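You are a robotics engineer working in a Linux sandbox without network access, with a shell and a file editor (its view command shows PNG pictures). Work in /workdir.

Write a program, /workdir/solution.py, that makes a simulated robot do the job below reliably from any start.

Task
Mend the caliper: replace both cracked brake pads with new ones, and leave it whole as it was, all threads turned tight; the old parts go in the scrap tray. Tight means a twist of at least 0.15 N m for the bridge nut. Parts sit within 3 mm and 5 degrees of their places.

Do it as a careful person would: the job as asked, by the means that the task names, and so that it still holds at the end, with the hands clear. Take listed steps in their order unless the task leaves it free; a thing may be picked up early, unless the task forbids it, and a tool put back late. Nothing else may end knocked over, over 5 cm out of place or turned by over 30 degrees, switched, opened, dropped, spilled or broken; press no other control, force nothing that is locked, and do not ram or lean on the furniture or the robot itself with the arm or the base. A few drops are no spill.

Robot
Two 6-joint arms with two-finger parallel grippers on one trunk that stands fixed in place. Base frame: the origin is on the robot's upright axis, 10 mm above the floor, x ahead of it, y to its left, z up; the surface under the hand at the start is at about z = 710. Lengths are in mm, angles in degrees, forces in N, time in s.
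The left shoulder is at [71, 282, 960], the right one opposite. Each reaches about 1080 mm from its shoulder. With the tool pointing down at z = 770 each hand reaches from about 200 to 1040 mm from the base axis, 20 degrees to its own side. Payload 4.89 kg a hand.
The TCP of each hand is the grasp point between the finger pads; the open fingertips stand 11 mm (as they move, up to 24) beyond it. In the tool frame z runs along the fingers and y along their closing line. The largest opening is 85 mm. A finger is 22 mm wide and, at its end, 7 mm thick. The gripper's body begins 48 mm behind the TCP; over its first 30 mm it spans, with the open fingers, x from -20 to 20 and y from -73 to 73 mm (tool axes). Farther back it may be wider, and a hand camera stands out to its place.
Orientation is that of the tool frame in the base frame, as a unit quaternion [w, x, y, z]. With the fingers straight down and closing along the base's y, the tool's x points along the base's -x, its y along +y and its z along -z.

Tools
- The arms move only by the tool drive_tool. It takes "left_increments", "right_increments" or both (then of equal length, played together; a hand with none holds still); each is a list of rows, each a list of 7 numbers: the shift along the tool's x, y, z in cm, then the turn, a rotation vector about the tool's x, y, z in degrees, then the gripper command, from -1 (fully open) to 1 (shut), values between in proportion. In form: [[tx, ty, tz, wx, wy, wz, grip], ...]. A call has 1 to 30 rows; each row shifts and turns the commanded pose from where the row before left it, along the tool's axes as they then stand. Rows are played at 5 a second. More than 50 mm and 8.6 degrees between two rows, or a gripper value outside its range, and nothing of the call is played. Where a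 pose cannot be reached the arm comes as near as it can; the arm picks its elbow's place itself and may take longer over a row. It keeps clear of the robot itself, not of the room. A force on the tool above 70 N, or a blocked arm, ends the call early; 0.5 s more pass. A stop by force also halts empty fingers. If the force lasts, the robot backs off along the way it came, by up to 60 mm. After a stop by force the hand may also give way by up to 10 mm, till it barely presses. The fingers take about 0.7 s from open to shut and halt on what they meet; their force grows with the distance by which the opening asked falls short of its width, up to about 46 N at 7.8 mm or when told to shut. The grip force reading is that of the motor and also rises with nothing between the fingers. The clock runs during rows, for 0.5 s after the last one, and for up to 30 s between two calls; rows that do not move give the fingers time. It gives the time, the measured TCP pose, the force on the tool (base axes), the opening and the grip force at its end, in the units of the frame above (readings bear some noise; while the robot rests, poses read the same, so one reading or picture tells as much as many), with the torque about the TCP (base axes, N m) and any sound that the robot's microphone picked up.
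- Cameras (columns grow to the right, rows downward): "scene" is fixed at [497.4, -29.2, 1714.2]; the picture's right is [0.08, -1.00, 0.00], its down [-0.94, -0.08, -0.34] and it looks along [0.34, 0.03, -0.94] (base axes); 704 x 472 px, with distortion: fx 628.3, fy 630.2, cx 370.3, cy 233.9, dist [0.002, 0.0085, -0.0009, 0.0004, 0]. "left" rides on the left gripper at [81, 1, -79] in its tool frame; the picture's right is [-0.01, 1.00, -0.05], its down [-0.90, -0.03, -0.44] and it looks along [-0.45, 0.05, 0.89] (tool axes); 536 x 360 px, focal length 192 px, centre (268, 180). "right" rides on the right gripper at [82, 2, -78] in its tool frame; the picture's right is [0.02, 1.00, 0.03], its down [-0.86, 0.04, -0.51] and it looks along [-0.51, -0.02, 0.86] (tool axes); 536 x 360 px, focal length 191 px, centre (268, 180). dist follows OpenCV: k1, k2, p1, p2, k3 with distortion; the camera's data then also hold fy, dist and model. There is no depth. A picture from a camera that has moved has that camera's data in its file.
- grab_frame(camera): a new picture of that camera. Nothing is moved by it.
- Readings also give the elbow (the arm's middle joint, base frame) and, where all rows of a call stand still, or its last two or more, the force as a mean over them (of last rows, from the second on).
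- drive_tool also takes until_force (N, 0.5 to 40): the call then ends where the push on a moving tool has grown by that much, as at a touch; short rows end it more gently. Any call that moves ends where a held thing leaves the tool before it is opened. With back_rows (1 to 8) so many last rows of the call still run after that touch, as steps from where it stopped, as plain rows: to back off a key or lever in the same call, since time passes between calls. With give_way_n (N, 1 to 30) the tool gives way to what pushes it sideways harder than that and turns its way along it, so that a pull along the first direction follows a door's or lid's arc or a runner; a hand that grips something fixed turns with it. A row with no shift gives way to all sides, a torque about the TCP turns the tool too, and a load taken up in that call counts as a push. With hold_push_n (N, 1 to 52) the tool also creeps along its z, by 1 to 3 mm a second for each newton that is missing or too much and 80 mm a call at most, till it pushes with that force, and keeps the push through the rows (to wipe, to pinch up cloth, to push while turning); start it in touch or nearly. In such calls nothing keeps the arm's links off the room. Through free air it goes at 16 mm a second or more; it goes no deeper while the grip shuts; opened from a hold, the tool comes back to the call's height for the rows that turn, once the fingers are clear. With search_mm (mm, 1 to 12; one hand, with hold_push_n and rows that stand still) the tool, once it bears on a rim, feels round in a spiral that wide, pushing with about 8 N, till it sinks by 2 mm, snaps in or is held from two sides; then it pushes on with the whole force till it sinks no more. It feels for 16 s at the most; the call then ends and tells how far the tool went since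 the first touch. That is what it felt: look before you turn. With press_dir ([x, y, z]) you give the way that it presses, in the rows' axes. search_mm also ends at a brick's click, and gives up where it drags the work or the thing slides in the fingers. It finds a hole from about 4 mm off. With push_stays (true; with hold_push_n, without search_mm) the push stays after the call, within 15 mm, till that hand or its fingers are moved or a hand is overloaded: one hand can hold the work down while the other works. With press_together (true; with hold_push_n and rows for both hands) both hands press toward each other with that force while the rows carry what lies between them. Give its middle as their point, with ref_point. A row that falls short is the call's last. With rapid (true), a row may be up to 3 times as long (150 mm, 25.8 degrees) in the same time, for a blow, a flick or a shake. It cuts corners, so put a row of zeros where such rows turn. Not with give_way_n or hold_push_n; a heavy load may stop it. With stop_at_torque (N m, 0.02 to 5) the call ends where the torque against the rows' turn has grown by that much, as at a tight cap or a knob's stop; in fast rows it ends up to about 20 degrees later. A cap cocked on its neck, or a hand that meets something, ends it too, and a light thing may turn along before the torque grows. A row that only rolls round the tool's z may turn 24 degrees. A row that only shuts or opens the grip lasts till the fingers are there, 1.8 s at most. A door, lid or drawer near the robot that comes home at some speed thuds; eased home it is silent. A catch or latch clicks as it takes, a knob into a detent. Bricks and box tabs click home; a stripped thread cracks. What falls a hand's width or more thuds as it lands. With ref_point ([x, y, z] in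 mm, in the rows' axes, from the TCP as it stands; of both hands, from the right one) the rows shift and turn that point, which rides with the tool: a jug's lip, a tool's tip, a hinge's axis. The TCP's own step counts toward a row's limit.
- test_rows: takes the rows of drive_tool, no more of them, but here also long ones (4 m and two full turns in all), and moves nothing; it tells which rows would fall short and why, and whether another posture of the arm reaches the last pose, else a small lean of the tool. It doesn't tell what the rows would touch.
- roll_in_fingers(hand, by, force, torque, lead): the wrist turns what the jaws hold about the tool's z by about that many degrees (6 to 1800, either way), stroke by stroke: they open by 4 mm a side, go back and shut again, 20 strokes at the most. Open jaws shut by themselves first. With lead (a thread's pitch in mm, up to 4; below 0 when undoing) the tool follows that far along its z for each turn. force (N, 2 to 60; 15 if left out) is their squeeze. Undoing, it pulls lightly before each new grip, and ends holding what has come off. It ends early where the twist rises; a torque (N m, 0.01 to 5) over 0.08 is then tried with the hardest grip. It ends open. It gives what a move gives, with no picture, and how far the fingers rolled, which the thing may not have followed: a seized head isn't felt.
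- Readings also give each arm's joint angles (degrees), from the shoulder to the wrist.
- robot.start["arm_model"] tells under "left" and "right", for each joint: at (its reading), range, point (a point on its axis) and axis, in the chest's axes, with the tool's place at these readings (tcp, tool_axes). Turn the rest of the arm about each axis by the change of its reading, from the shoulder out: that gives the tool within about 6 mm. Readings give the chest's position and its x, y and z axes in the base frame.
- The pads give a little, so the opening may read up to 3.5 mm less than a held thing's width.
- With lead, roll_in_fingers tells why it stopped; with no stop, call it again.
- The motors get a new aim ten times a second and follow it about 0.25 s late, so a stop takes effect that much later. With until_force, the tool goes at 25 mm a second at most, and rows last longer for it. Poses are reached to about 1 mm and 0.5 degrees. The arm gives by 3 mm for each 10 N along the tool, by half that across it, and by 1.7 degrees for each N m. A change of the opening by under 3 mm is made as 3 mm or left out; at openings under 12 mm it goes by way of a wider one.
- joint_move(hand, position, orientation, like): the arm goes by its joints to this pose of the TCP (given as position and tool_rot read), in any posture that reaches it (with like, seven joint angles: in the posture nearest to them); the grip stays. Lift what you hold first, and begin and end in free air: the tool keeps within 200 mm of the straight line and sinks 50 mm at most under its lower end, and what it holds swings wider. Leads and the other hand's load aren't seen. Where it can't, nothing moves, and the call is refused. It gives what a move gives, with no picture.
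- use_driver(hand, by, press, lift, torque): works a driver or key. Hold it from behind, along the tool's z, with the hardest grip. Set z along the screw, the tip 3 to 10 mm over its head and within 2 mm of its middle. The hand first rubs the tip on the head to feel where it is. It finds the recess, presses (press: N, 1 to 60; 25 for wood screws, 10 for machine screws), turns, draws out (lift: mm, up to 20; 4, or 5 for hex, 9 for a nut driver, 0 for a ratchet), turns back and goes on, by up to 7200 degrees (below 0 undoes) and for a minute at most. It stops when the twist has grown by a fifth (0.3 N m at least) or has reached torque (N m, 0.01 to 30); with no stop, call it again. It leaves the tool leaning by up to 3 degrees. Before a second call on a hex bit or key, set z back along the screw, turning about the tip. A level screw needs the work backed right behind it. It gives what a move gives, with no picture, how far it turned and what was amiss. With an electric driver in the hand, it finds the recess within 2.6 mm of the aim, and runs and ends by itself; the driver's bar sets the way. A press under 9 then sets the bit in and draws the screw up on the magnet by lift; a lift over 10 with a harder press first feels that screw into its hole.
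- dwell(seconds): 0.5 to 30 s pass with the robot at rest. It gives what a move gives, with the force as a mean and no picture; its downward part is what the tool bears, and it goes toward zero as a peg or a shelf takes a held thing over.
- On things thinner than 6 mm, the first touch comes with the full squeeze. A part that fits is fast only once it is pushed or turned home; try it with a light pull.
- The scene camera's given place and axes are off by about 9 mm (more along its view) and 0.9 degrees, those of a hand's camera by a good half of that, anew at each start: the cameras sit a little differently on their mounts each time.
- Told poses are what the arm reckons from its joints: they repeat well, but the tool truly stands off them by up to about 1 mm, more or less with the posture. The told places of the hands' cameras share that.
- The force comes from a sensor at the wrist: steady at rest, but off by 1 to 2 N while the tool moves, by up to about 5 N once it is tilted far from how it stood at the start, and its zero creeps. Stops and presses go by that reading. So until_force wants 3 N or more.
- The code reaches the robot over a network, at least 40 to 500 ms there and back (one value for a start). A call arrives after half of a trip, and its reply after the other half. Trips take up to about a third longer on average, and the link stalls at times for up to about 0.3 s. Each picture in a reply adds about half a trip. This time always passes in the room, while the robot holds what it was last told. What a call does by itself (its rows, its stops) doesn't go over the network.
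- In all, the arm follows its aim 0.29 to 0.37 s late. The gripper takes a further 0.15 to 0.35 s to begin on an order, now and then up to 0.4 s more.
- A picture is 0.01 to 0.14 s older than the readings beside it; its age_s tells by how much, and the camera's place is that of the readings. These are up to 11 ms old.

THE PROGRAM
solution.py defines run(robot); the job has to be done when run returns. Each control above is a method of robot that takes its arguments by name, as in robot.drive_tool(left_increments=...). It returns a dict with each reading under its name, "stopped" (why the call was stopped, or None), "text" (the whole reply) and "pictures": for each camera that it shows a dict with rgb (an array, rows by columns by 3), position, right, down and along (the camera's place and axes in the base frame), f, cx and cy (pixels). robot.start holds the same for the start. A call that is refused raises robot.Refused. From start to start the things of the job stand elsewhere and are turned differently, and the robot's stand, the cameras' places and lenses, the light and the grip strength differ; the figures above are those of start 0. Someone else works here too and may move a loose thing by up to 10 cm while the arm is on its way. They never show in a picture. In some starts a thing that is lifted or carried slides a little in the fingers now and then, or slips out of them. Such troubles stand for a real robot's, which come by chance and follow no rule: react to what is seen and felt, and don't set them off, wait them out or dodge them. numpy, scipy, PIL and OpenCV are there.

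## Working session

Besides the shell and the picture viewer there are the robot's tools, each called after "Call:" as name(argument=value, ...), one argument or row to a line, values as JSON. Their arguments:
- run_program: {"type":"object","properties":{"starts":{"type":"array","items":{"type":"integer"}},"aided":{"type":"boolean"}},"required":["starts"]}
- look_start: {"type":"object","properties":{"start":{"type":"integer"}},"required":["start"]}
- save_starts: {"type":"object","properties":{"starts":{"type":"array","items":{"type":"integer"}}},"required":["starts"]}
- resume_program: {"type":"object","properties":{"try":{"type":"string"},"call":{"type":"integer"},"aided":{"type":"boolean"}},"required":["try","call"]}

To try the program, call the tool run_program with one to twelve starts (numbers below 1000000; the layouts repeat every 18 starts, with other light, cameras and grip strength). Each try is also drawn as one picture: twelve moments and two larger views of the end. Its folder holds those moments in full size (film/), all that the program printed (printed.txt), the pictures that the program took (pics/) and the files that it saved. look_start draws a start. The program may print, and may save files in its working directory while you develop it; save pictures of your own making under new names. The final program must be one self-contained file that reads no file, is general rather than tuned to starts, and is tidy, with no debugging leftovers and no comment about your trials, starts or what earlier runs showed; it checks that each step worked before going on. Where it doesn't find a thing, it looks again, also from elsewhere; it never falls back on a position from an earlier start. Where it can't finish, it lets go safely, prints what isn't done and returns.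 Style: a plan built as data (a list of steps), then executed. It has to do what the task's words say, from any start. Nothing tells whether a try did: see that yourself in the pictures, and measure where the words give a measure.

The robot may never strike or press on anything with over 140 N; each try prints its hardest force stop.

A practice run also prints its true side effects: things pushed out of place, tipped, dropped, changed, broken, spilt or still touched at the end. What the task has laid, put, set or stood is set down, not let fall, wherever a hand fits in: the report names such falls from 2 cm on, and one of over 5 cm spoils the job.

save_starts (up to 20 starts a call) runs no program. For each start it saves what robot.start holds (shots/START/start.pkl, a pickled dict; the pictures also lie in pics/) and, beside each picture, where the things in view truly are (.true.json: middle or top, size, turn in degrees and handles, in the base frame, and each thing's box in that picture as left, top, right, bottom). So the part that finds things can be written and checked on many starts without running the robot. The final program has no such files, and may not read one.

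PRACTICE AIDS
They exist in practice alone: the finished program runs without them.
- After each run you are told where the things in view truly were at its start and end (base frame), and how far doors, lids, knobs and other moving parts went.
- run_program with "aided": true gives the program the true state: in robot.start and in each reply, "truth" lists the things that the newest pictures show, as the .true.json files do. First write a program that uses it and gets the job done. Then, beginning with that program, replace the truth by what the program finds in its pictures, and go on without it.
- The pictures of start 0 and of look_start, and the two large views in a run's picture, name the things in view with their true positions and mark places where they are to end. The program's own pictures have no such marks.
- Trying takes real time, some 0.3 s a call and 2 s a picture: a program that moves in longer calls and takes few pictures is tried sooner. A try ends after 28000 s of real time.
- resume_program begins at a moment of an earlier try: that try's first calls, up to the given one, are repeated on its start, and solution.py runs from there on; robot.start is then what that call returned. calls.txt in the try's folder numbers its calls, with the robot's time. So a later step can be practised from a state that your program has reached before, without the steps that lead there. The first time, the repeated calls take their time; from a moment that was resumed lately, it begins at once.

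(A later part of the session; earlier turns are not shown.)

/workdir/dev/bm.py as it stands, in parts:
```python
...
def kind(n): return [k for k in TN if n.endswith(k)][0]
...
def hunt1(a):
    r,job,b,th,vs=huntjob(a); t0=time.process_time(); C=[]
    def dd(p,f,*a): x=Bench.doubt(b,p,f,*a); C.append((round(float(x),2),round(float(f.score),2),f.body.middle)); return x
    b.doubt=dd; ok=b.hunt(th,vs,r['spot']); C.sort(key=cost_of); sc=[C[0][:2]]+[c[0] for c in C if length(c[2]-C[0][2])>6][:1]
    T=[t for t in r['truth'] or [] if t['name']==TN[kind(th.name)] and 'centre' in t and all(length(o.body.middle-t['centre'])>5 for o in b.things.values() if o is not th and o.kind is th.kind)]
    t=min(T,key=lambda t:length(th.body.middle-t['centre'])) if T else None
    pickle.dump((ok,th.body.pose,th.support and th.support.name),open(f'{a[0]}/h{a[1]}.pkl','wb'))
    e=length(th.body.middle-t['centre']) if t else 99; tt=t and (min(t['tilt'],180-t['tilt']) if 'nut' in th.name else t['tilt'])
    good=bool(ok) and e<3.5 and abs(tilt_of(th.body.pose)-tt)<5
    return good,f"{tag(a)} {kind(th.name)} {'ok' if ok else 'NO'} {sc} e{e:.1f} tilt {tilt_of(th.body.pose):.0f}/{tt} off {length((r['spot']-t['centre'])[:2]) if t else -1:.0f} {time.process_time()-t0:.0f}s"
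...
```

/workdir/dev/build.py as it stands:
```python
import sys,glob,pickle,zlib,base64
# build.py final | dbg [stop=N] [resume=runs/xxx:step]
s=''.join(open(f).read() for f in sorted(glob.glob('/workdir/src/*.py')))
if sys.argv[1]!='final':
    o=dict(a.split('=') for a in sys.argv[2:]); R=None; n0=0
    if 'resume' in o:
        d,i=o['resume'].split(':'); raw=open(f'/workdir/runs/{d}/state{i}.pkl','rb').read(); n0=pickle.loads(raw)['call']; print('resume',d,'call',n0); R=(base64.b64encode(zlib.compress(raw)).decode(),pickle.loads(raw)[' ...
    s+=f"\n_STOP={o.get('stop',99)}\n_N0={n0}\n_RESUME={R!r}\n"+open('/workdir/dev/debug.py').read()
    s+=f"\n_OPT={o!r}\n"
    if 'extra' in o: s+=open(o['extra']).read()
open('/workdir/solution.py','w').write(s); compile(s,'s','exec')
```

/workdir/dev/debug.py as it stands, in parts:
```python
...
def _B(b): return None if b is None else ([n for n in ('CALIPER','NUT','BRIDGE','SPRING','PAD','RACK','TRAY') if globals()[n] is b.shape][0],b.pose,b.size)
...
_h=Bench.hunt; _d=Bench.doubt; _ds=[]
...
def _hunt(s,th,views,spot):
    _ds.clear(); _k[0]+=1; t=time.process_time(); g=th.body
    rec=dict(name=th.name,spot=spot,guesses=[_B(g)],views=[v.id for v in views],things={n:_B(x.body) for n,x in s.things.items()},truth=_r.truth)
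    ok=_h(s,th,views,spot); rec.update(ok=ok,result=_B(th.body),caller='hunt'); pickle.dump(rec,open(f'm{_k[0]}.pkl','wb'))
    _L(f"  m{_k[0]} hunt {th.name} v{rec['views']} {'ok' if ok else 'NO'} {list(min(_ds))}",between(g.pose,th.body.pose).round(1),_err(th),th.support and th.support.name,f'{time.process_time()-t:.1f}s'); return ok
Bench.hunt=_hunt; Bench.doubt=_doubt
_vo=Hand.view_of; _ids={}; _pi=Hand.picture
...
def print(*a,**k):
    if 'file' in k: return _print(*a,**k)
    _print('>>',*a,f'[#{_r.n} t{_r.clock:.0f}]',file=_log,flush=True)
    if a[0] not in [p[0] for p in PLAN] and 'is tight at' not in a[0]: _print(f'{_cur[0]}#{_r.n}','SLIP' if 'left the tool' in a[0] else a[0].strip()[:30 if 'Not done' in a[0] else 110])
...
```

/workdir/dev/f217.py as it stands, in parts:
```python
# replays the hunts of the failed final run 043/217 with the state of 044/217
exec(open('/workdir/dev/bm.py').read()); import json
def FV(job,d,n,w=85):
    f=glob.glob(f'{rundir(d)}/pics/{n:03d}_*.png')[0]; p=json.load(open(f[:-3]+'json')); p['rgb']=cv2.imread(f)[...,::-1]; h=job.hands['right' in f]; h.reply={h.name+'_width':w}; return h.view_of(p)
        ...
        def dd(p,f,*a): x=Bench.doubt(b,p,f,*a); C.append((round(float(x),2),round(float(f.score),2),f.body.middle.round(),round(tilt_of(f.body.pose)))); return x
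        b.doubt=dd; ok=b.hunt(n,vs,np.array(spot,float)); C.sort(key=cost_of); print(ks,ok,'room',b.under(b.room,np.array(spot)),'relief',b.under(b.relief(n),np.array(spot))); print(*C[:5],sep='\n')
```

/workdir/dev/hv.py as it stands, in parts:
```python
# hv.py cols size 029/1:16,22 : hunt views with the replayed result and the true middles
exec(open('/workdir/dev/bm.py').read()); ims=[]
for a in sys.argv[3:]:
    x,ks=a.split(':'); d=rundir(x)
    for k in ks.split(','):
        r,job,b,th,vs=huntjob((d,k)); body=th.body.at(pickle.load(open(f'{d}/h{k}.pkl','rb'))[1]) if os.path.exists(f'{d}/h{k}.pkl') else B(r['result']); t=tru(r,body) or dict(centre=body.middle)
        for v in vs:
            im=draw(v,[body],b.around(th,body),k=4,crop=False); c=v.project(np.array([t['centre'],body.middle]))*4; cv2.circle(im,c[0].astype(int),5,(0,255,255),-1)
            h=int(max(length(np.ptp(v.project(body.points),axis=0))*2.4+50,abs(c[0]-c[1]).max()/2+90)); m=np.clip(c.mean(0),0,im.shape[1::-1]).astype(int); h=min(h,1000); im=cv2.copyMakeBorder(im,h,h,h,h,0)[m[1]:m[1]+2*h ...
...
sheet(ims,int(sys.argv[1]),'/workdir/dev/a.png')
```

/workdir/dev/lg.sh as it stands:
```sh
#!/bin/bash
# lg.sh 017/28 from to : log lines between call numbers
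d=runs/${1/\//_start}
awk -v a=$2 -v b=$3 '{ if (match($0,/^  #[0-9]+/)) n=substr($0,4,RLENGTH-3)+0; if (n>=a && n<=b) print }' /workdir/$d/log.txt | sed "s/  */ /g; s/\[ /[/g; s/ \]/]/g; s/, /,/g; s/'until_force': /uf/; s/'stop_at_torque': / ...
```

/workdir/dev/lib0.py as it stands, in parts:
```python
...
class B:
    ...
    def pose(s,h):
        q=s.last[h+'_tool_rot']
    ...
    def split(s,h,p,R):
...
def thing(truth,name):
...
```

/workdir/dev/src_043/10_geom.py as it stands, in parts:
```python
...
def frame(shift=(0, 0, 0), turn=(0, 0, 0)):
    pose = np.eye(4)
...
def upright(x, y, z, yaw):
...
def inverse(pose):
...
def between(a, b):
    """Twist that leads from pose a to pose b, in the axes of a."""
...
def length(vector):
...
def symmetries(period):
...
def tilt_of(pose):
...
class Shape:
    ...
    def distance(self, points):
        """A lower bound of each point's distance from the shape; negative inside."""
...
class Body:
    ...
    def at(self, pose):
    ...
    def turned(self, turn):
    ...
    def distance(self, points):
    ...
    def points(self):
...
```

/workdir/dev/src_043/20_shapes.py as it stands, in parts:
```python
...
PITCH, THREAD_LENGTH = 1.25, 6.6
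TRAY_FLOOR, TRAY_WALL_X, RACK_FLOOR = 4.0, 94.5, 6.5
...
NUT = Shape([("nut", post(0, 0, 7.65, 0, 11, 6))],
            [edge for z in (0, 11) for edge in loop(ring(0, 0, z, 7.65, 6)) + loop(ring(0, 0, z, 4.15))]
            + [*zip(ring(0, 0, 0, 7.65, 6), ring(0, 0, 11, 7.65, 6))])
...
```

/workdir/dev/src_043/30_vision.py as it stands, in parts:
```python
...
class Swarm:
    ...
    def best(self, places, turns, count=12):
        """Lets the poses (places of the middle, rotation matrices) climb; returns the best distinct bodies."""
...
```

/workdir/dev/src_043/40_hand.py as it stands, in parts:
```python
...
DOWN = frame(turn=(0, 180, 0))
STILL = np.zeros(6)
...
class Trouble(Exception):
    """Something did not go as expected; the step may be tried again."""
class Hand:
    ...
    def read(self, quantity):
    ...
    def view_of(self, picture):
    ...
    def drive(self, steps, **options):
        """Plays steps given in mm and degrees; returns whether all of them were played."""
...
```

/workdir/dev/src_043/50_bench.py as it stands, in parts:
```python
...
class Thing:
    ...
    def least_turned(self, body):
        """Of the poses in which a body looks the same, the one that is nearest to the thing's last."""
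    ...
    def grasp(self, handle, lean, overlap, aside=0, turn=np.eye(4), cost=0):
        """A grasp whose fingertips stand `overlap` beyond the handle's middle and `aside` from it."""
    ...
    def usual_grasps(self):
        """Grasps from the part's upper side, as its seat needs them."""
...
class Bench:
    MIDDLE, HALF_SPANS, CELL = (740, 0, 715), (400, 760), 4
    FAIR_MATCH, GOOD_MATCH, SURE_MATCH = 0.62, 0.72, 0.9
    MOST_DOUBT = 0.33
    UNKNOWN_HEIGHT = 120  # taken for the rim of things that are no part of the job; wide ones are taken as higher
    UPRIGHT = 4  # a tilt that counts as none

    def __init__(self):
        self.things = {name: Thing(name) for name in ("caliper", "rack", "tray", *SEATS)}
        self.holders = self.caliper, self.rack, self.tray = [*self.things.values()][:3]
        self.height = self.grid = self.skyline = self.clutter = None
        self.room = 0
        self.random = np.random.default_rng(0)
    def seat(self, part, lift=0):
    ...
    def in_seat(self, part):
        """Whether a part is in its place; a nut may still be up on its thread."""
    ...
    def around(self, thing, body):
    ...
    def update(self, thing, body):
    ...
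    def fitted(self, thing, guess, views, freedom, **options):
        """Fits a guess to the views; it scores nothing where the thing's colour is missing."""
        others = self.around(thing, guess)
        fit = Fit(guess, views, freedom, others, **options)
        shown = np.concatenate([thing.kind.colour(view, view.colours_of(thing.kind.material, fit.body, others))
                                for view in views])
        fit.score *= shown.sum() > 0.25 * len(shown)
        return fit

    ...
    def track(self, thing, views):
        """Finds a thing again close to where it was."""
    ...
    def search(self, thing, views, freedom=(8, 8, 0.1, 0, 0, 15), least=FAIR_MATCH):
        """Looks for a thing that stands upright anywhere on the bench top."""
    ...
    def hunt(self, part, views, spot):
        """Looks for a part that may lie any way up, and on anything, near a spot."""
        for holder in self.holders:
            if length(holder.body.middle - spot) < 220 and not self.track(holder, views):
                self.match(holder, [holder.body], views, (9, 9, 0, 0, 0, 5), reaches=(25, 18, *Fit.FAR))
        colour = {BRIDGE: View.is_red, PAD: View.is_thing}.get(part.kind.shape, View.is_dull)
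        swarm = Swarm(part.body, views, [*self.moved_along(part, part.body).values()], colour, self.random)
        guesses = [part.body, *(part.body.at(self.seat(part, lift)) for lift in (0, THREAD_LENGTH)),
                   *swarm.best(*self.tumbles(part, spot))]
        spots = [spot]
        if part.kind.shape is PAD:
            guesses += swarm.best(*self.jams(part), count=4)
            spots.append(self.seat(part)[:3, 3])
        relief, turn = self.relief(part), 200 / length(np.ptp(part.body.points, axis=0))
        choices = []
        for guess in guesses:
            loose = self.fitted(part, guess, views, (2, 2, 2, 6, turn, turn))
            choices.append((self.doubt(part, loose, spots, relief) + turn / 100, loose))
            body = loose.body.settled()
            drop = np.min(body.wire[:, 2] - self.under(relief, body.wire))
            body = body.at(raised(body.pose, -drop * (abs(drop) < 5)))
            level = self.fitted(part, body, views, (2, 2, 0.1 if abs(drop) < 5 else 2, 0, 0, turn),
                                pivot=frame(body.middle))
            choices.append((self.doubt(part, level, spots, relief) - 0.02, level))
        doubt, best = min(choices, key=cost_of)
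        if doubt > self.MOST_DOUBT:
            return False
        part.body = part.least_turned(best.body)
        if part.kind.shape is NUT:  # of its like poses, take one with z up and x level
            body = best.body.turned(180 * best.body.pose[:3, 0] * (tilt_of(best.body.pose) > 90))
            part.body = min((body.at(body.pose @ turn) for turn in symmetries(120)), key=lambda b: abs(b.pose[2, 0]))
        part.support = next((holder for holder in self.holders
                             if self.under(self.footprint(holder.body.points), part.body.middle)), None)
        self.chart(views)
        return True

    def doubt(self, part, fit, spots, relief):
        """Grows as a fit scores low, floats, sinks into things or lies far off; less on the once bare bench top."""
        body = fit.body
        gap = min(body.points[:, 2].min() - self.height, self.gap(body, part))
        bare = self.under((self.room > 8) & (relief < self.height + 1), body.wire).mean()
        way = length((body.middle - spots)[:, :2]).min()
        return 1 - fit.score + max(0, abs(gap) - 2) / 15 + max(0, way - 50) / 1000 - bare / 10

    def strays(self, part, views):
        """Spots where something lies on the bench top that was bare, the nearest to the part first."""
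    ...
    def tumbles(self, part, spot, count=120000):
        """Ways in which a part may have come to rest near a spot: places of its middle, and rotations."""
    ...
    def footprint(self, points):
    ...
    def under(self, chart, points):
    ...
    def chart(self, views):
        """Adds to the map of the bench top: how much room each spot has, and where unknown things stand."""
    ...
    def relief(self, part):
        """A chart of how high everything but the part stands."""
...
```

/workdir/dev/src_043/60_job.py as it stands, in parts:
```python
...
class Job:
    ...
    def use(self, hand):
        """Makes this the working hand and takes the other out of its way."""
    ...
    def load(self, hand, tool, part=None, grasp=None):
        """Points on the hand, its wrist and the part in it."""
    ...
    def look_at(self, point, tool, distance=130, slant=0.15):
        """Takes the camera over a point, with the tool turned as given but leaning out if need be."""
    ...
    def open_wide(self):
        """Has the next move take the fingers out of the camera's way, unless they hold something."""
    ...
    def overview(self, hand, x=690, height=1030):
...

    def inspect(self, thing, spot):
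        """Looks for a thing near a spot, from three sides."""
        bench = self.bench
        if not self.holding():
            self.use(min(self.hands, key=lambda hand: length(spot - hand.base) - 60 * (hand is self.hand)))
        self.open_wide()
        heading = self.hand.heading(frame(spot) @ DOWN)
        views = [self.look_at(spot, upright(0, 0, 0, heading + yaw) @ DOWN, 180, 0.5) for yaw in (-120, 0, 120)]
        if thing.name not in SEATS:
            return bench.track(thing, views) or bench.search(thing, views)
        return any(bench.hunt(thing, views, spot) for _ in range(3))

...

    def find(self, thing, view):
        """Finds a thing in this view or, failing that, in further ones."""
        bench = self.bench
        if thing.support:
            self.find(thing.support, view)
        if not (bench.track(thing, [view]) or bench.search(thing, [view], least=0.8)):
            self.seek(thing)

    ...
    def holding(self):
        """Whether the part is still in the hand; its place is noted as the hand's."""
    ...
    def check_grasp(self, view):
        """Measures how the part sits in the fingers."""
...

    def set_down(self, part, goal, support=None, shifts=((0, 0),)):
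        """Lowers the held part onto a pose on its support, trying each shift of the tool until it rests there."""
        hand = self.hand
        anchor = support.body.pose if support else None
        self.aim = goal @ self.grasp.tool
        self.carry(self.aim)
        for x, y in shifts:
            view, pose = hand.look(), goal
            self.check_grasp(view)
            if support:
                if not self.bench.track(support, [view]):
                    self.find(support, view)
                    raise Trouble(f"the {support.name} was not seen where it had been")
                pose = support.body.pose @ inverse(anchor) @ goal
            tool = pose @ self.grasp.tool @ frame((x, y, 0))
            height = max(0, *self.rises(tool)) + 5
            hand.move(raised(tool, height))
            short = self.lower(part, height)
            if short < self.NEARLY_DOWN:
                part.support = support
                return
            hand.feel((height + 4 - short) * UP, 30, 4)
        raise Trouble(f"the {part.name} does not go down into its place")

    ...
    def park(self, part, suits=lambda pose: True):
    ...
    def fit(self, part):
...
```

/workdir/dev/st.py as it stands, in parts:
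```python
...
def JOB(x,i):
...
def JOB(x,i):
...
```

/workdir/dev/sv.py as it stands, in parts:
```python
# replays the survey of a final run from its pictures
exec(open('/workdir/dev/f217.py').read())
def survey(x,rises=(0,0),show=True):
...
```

```bash
cd /workdir && python - <<'E'
def sub(f,a,b):
    s=open(f).read(); assert s.count(a)==1,(a,s.count(a)); open(f,'w').write(s.replace(a,b))
def span(f,a,z,b):
    s=open(f).read(); i=s.index(a); j=s.index(z,i); open(f,'w').write(s[:i]+b+s[j:])
B,J='src/50_bench.py','src/60_job.py'
sub(B,'    MOST_DOUBT = 0.33\n','    LITTLE_DOUBT, MOST_DOUBT = 0.18, 0.33\n    SIZE_RANGE = 0.18\n')
sub(B,'''it scores nothing where the thing's colour is missing."""''','''it scores nothing where the thing's colour is missing or its size is far off."""''')
sub(B,'fit.score *= shown.sum() > 0.25 * len(shown)\n','fit.score *= shown.sum() > 0.25 * len(shown) and abs(fit.body.size - 1).max() < self.SIZE_RANGE\n')
sub(B,'''and on anything, near a spot."""''','''and on anything, near a spot; returns a doubt and a body."""''')
sub(B,'''        guesses = [part.body, *(part.body.at(self.seat(part, lift)) for lift in (0, THREAD_LENGTH)),
                   *swarm.best(*self.tumbles(part, spot))]
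''','''        places, turns = self.tumbles(part, spot)
        near = length((places - spot)[:, :2]) < 12  # these also climb alone, or bolder edges would crowd them out
        guesses = [part.body, *(part.body.at(self.seat(part, lift)) for lift in (0, THREAD_LENGTH)),
                   *swarm.best(places, turns), *swarm.best(places[near], turns[near])]
''')
sub(B,'turn / 100, loose))','turn / 100, loose.body))')
sub(B,'- 0.02, level))','- 0.02, level.body))')
span(B,'        doubt, best = min(choices','        part.support = next(','''        return min(choices, key=cost_of)

    def note(self, part, body, views):
        """Notes where a hunted part lies, and on what."""
        part.body = part.least_turned(body)
        if part.kind.shape is NUT:  # of its like poses, take one with z up and x level
            body = body.turned(180 * body.pose[:3, 0] * (tilt_of(body.pose) > 90))
            part.body = min((body.at(body.pose @ turn) for turn in symmetries(120)), key=lambda b: abs(b.pose[2, 0]))
''')
sub(B,'        self.chart(views)\n        return True\n','        self.chart(views)\n')
sub(B,'''        gap = min(body.points[:, 2].min() - self.height, self.gap(body, part))
''','''        floor = self.height + TRAY_FLOOR * self.under(self.footprint(self.tray.body.points), body.points)
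        gap = min(np.min(body.points[:, 2] - floor), self.gap(body, part))
''')
span(J,'    def inspect(self, thing, spot):','    def find(self, thing, view):','''    def inspect(self, spot):
        """Views of a spot from three sides."""
        if not self.holding():
            self.use(min(self.hands, key=lambda hand: length(spot - hand.base) - 60 * (hand is self.hand)))
        self.open_wide()
        heading = self.hand.heading(frame(spot) @ DOWN)
        return [self.look_at(spot, upright(0, 0, 0, heading + yaw) @ DOWN, 180, 0.5) for yaw in (-120, 0, 120)]

    def likely_spots(self, thing):
        """Where to look for a thing: where it was last, where the bench top has changed, and in the nearest holder."""
        bench, last = self.bench, thing.body.middle
        yield np.r_[last[:2], min(last[2], bench.under(bench.relief(thing), last) + 10)]
        hands = [self.hand] if self.holding() else sorted(self.hands, key=lambda hand: hand is not self.hand)
        views = [hand.view_of(picture) for hand in hands for picture in self.overview(hand)]
        yield from bench.strays(thing, views)[:4]
        yield min((holder.body.middle for holder in bench.holders), key=lambda place: length(place - last))

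    def seek(self, thing):
        """Looks for a thing until it is seen beyond doubt, or else takes the best of the sightings."""
        bench, sightings = self.bench, []
        for spot in self.likely_spots(thing):
            views = self.inspect(spot)
            if thing in bench.holders:
                if bench.track(thing, views) or bench.search(thing, views):
                    return
                continue
            for _ in range(2):
                doubt, body = bench.hunt(thing, views, spot)
                misses = sum(length(aim[:3, 3] - body.middle) < 60 for aim in self.mishaps)
                rank = doubt + 0.06 * max(0, misses - 1)
                if rank < bench.LITTLE_DOUBT:
                    return bench.note(thing, body, views)
                if doubt < bench.MOST_DOUBT:
                    sightings.append((rank, body, views))
        if not sightings:
            raise Trouble(f"the {thing.name} is not found")
        bench.note(thing, *min(sightings, key=cost_of)[1:])

''')
sub(J,'''    def set_down(self, part, goal,''','''    def on_stud(self):
        """Whether the held nut resists a small shift to either side."""
        hand, forces = self.hand, []
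        for shift in (1.5, -3, 1.5):
            hand.drive([(0, shift, 0, 0, 0, 0)] + [STILL] * 2)
            forces.append(hand.read("ft_force") @ hand.pose[:3, 1])
        return forces[1] - forces[0] > 4

    def set_down(self, part, goal,''')
sub(J,'''            if short < self.NEARLY_DOWN:
                part.support''','''            if short < self.NEARLY_DOWN and (part.kind.shape is not NUT or not support or self.on_stud()):
                part.support''')
sub(J,'''        bench = self.bench
        if self.holding() or not bench.in_seat(part):
            goals =''','''        bench = self.bench
        if self.holding():  # it did not go in as it is held, so it is taken afresh
            self.park(part)
        if not bench.in_seat(part):
            goals =''')
# dev tools follow the new hunt()
sub('dev/debug.py','''ok=_h(s,th,views,spot); rec.update(ok=ok,result=_B(th.body),caller='hunt')''','''out=_h(s,th,views,spot); ok=out[0]<s.MOST_DOUBT; th.body=out[1]; rec.update(ok=ok,result=_B(th.body),caller='hunt')''')
sub('dev/debug.py','''th.support and th.support.name,f'{time.process_time()-t:.1f}s'); return ok
Bench.hunt''','''f'{time.process_time()-t:.1f}s'); th.body=g; return out
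Bench.hunt''')
sub('dev/bm.py',"ok=b.hunt(th,vs,r['spot']); C.sort","x,bd=b.hunt(th,vs,r['spot']); ok=x<b.MOST_DOUBT; ok and b.note(th,bd,vs); C.sort")
sub('dev/f217.py',"ok=b.hunt(n,vs,np.array(spot,float));","ok=b.hunt(n,vs,np.array(spot,float))[0];")
sub('dev/f217.py',"C[:5]","C[:2]")
E
awk 'length>120{print FILENAME": "FNR}' src/*.py; python dev/f217.py; python dev/sv.py 043/214 044/214 0,0 | tail -1
```

```text
strays [[ 914.   81.  728.]
 [ 825.  358.  728.]
 [ 872. -274.  728.]
 [ 772. -552.  728.]]
(392, 394, 396) 0.37998251540329575 room 193.03885619221847 relief 820.6484526920457
(0.38, 0.67, array([832., 104., 802.]), 79)
(0.4, 0.6, array([832., 104., 801.]), 90)
(417, 419, 421) 0.10520551519239373 room 196.0 relief 727.9089201636128
(0.09, 0.81, array([825., 357., 733.]), 97)
(0.1, 0.8, array([825., 357., 734.]), 83)
(424, 427, 429) 0.4656629815006878 room 216.0 relief 732.3842085037223
(0.49, 1.0, array([ 828., -278.,  728.]), 180)
(0.49, 1.0, array([ 828., -278.,  728.]), 180)
[ 741.37 -228.48  732.05] 713.8607358455992
```

```bash
cd /workdir && python dev/bm.py hunt 030,036,039,044 | cut -c1-120; python - <<'E'
import glob,json,numpy as np
for f in sorted(glob.glob('/workdir/runs/043_start216/pics/*t.json'))[28:58]:
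    j=json.load(open(f)); print(f.split('/')[-1][:5],np.round(j['position']).astype(int).tolist(),end=' ')
E
```

```text
54 of 58
036/115:m71 new pad ok [(0.16, 0.97), 0.51] e779.1 tilt 90/90 off 245 15s
036/121:m17 nut NO [(0.42, 0.72), 0.43] e99.0 tilt 0/None off -1 9s
036/121:m44 old pad ok [(0.17, 0.86), 0.4] e99.0 tilt 73/None off -1 17s
036/121:m86 new pad NO [(0.64, 0.63), 0.77] e99.0 tilt 0/None off -1 15s
202_l [810, 104, 908] 205_l [668, 179, 838] 212_l [668, 179, 859] 215_l [826, 5, 940] 217_l [833, -28, 910] 224_l [709, 374, 825] 235_l [730, 267, 825] 244_l [710, 369, 829] 251_l [708, 368, 858] 254_r [810, -5, 943] 256_r [811, -59, 920] 265_r [639, -350, 848] 281_r [711, -277, 944] 283_r [838, 30, 959] 285_r [841, 92, 934] 292_r [678, -284, 890] 297_r [694, -299, 897] 302_r [712, -308, 906] 312_r [714, -310, 909] 327_r [709, -278, 944] 330_l [834, 339, 938] 332_l [818, 396, 901] 340_l [836, 107, 956] 346_l [836, 106, 916] 349_l [875, 200, 939] 351_l [902, 146, 902] 359_l [786, 103, 955] 366_l [788, 101, 916] 369_l [721, 300, 939] 371_l [730, 266, 844] 
```

```bash
cd /workdir && python dev/hv.py 3 300 036/115:71 && cp dev/a.png dev/b.png && python - <<'E'
import cv2,numpy as np
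a=cv2.imread('/workdir/dev/b.png'); ims=[cv2.resize(cv2.imread(f'/workdir/runs/043_start216/pics/{n}_left.png')[50:330,118:398],(300,300),interpolation=cv2.INTER_CUBIC) for n in (224,235,244)]
cv2.imwrite('/workdir/dev/a.png',np.vstack([cv2.resize(a,(900,300)),np.hstack(ims)]))
E
```

```text
(no output)
```

View /workdir/dev/a.png

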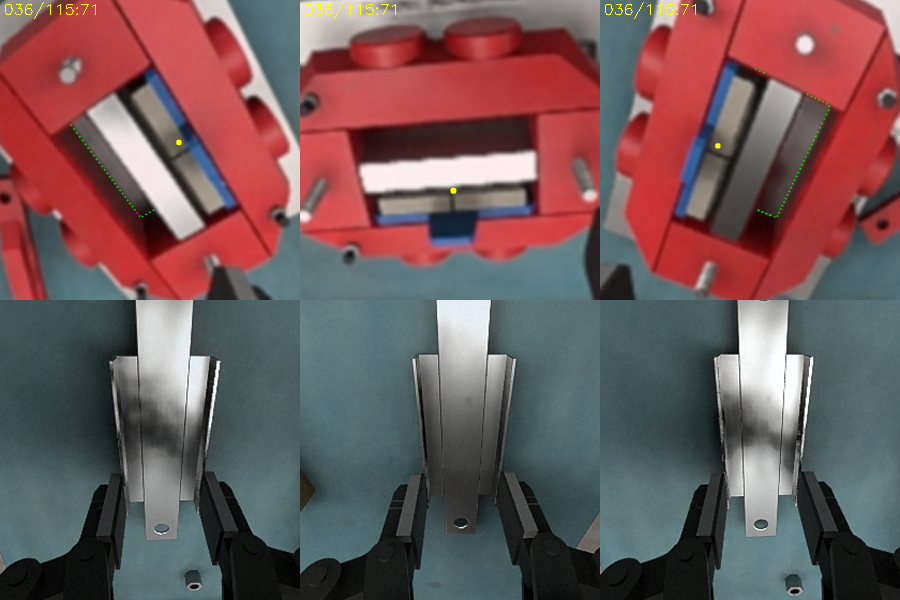

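```bash
cd /workdir && python - <<'E'
def sub(f,a,b):
    s=open(f).read(); assert s.count(a)==1,(a,s.count(a)); open(f,'w').write(s.replace(a,b))
sub('src/50_bench.py','''        gap = min(np.min(body.points[:, 2] - floor), self.gap(body, part))
''','''        gap = min(np.min(body.points[:, 2] - floor), self.gap(body, part),
                  *(other.distance(np.vstack([body.wire, body.middle])).min() for other in self.around(part, body)))
''')
E
python dev/bm.py hunt 030,036,039,044 | cut -c1-120; paste <(cut -d'(' -f2 dev/hunts_old.txt | cut -d, -f1) <(cut -d'(' -f2 dev/hunts.txt | cut -d, -f1) <(cut -d'[' -f1 dev/hunts.txt) | awk '$2-$1>0.04'; cat > dev/t.py <<'E'
exec(open('/workdir/dev/f217.py').read())
job=JOB('044/216',4); b=job.bench; n=b.things['spring']; h=job.hand=job.hands[0]
v=FV(job,'043/216',217,50); T=v.pose@inverse(h.camera); g=min(n.usual_grasps(),key=lambda g:length(between(n.body.pose@g.tool,T))); job.first_grasp=job.grasp=g; job.held=n; n.support=None
m=Bench.match
def mm(th,G,*a,**k): r=m(b,th,G,*a,**k); print('  ',round(float(r),2),end=''); return r
b.match=mm
for k in (224,235,244):
    v=FV(job,'043/216',k,39); h.pose=v.pose@inverse(h.camera); job.check_grasp(v)
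    print(' ',k,'tool',h.pose[:3,3].round(1),round(tilt_of(h.pose@DOWN),1),'in-hand',between(inverse(g.tool),inverse(job.grasp.tool)).round(1),'above bench',(n.body.pose[2,3]-b.height).round(1))
v=FV(job,'043/216',251,50); T=v.pose@inverse(h.camera); print('released',T[:3,3].round(1)-(0,0,35),tilt_of(T@DOWN))
E
python dev/t.py; sed -n 186,218p runs/043_start216/calls.txt | sed 's/ s drive_tool/d/; s/ s grab_frame/G/' | cut -d' ' -f2 | tr '\n' ' '
```

```text
54 of 58
036/115:m71 new pad NO [(0.55, 0.98), 0.61] e865.6 tilt 0/90 off 245 15s
036/121:m17 nut NO [(0.42, 0.72), 0.43] e99.0 tilt 0/None off -1 10s
036/121:m44 old pad ok [(0.17, 0.86), 0.4] e99.0 tilt 73/None off -1 16s
036/121:m86 new pad NO [(0.64, 0.63), 0.77] e99.0 tilt 0/None off -1 16s
0.51	0.55	036/115:m71 new pad NO 
0.33	0.42	036/121:m17 nut NO 
   0.96  224 tool [721.3 295.6 747.6] 0.3 in-hand [ 0.3 -0.  -0.5 -0.2  0.3  0.1] above bench 11.3
   0.67   0.0  235 tool [718.6 345.  747.7] 0.5 in-hand [ 0.3  0.  -2.3  0.2  2.6  0. ] above bench 9.7
   0.0   0.92  244 tool [721.8 293.9 748.3] 2.6 in-hand [-0.5 -0.1 -7.   0.7  3.  -0.1] above bench 6.5
released [721.2 293.7 741.5] 3.490803011723232
453.1G 454.8d 456.3d 457.6d 458.7d 459.8d 460.9d 462.8d 465.1d 473.6d 473.8G 476.3d 477.7d 479.0d 480.1d 481.2d 483.1d 485.4d 494.4d 494.7G 496.4d 498.4d 499.7d 501.6d 503.5d 503.8G 509.4d 515.1d 515.4G 518.7d 519.0G 520.9d 524.0d 
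```

```bash
cd /workdir; cat > dev/stud.py <<'E'
# development only: misses the stud on purpose, with the height test off, to exercise on_stud and the fresh grip
_sd=Job.set_down; _n=[0]
def _set(job,part,goal,support=None,shifts=((0,0),)):
    if support and part.kind.shape is NUT:
        _n[0]+=1; job.NEARLY_DOWN=10
        shifts=[(3.5,0),(0,3),(-2,0)] if _n[0]==1 else [(0,-2),(1.5,1),*shifts] if _n[0]==3 else shifts
    try: return _sd(job,part,goal,support,shifts)
    finally: job.NEARLY_DOWN=4.5
Job.set_down=_set
E
python dev/build.py dbg resume=044_start217:11 extra=dev/stud.py
```

```text
resume 044_start217 call 350
```

Call:
resume_program(
  try="044_start217",
  call=350,
  aided=true,
)

```text
start 217: the program ran to its end; ended at 1207 s after 195 calls; force stops 0; side effects: none; picture: runs/045_start217/film.png
truly, at the start (base frame, mm): new brake pad middle [751.0, 340.0, 768.0], turned 69.0 degrees; new brake pad middle [789.0, 439.0, 768.0], turned 69.0 degrees; pad spring middle [818.0, 73.0, 800.0], turned -88.0 degrees; caliper bridge middle [818.0, 73.0, 809.0], turned -88.0 degrees; bridge nut middle [815.0, 137.0, 812.0], turned -88.0 degrees; bridge nut middle [820.0, 8.0, 812.0], turned -88.0 degrees; cracked brake pad middle [837.0, 73.0, 780.0], turned -88.0 degrees; cracked brake pad middle [798.0, 72.0, 780.0], turned 92.0 degrees; scrap tray top [783.0, -253.0, 731.0], turned -97.0 degrees; pad rack middle [770.0, 391.0, 739.0], turned -111.0 degrees; scrap tray middle [783.0, -253.0, 744.0], turned -97.0 degrees; brake caliper middle [818.0, 73.0, 774.0], turned -88.0 degrees; socket wrench middle [984.0, -79.0, 788.0], turned -92.0 degrees
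truly, at the end (base frame, mm): new brake pad middle [837.0, 73.0, 780.0], turned -88.0 degrees; new brake pad middle [797.0, 72.0, 780.0], turned 92.0 degrees; pad spring middle [817.0, 72.0, 800.0], turned -88.0 degrees; caliper bridge middle [817.0, 71.0, 809.0], turned -88.0 degrees; bridge nut middle [815.0, 137.0, 812.0], turned -155.0 degrees; bridge nut middle [819.0, 8.0, 812.0], turned -97.0 degrees; cracked brake pad middle [788.0, -218.0, 739.0], turned 174.0 degrees; cracked brake pad middle [775.0, -308.0, 739.0], turned 173.0 degrees; scrap tray top [782.0, -258.0, 731.0], turned -97.0 degrees; pad rack middle [770.0, 391.0, 739.0], turned -111.0 degrees
11#385 the left nut does not go down into its place
15#545 The caliper is mended.
```

```bash
cd /workdir && d=$(ls runs | tail -1); echo $d; dev/lg.sh ${d/_start//} 350 9999 200 | grep -E "d\[0 (1.5|-3) 0\]|>>|uf4" | sed -E 's/ t[0-9]+ . n[0-9]+//; s/ Mz.*//; s/ g0//' | head -60
```

```text
045_start217
 #364 d[-0.2 0 18.7] {uf4} p [812.5,136.8,847.3] F [0.8,0.1,0.9]
 #366 d[0 1.5 0] p [812.3,138.4,847.2] F [0.0,-0.1,0.0]
 #367 d[0 -3 0] p [812.4,135.7,847.2] F [-0.4,-0.2,0.0]
 #368 d[0 1.5 0] p [812.5,137.1,847.3] F [-0.2,0.3,0.2]
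 #372 d[-0.2 0 18.7] {uf4} p [815.4,139.7,847.2] F [-0.4,0.4,0.9]
 #374 d[0 1.5 0] p [815.3,141.2,847.3] F [-0.1,0.5,0.8]
 #375 d[0 -3 0] p [815.2,138.2,847.1] F [0.1,0.0,0.6]
 #376 d[0 1.5 0] p [815.6,139.8,847.1] F [0.6,0.2,0.8]
 #380 d[-0.2 0 18.8] {uf4} p [818.5,137.0,847.1] F [-0.2,0.1,0.9]
 #382 d[0 1.5 0] p [818.3,138.4,847.3] F [0.2,-0.2,0.4]
 #383 d[0 -3 0] p [818.5,135.5,847.1] F [0.3,-0.2,0.8]
 #384 d[0 1.5 0] p [818.4,136.7,847.3] F [0.0,0.1,0.8]
>> the left nut does not go down into its place [#385 t846]
 #391 d[-0.1 0 11] {uf4} p [841.0,240.0,754.1] F [-0.5,-0.3,1.3]
 #407 d[-0.2 0 18.7] {uf4} p [815.8,136.4,840.7] F [-0.9,0.0,0.9]
 #409 d[0 1.5 0] p [815.8,136.4,840.7] F [-2.4,-1.8,0.8]
 #410 d[0 -3 0] p [815.4,136.5,840.7] F [3.0,-0.5,-0.1]
 #411 d[0 1.5 0] p [815.4,136.5,840.7] F [0.0,0.2,0.2]
>> tighten the left nut [#414 t895]
>> the left nut is tight at 0.30 N m [#460 t1015]
>> put on the right nut [#460 t1015]
 #473 d[0 0 18.7] {uf4} p [820.1,6.8,846.7] F [0.0,0.5,0.1]
 #475 d[0 1.5 0] p [819.5,7.8,847.2] F [-0.4,0.0,0.7]
 #476 d[0 -3 0] p [819.5,6.4,847.1] F [-0.2,2.8,1.8]
 #477 d[0 1.5 0] p [819.6,6.3,847.2] F [0.2,0.0,3.2]
 #482 d[0 0 18.7] {uf4} p [819.2,9.2,847.0] F [-0.7,0.4,1.2]
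 #484 d[0 1.5 0] p [818.6,11.0,847.3] F [-0.6,0.2,0.6]
 #485 d[0 -3 0] p [818.7,8.1,847.3] F [-0.3,0.8,0.5]
 #486 d[0 1.5 0] p [818.7,9.6,847.3] F [-0.6,0.3,0.6]
 #490 d[-0.1 0 18.7] {uf4} p [819.1,7.6,840.8] F [-0.3,0.0,1.5]
 #492 d[0 1.5 0] p [819.1,7.7,840.8] F [-0.8,-3.3,1.2]
 #493 d[0 -3 0] p [819.1,7.6,840.8] F [1.1,3.5,0.3]
 #494 d[0 1.5 0] p [819.1,7.6,840.8] F [-0.2,0.2,0.9]
>> tighten the right nut [#497 t1078]
>> the right nut is tight at 0.34 N m [#544 t1201]
>> take the hands clear [#544 t1201]
>> The caliper is mended [#545 t1206]
```

```bash
cd /workdir && python - <<'E'
def span(f,a,z,b):
    s=open(f).read(); i=s.index(a); j=s.index(z,i); open(f,'w').write(s[:i]+b+s[j:])
span('src/60_job.py','    def on_stud(self):','    def set_down(','''    def on_stud(self):
        """Whether the held nut resists a small shift to either side, rather than following it."""
        hand, readings = self.hand, []
        for shift in (1.5, -3, 1.5):
            hand.drive([(0, shift, 0, 0, 0, 0)] + [STILL] * 2)
            readings.append([hand.read("position"), -hand.read("ft_force")] @ hand.pose[:3, 1])
        way, push = readings[0] - readings[1]
        return push > 3 * way

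''')
E
python dev/build.py dbg
```

```text
(no output)
```

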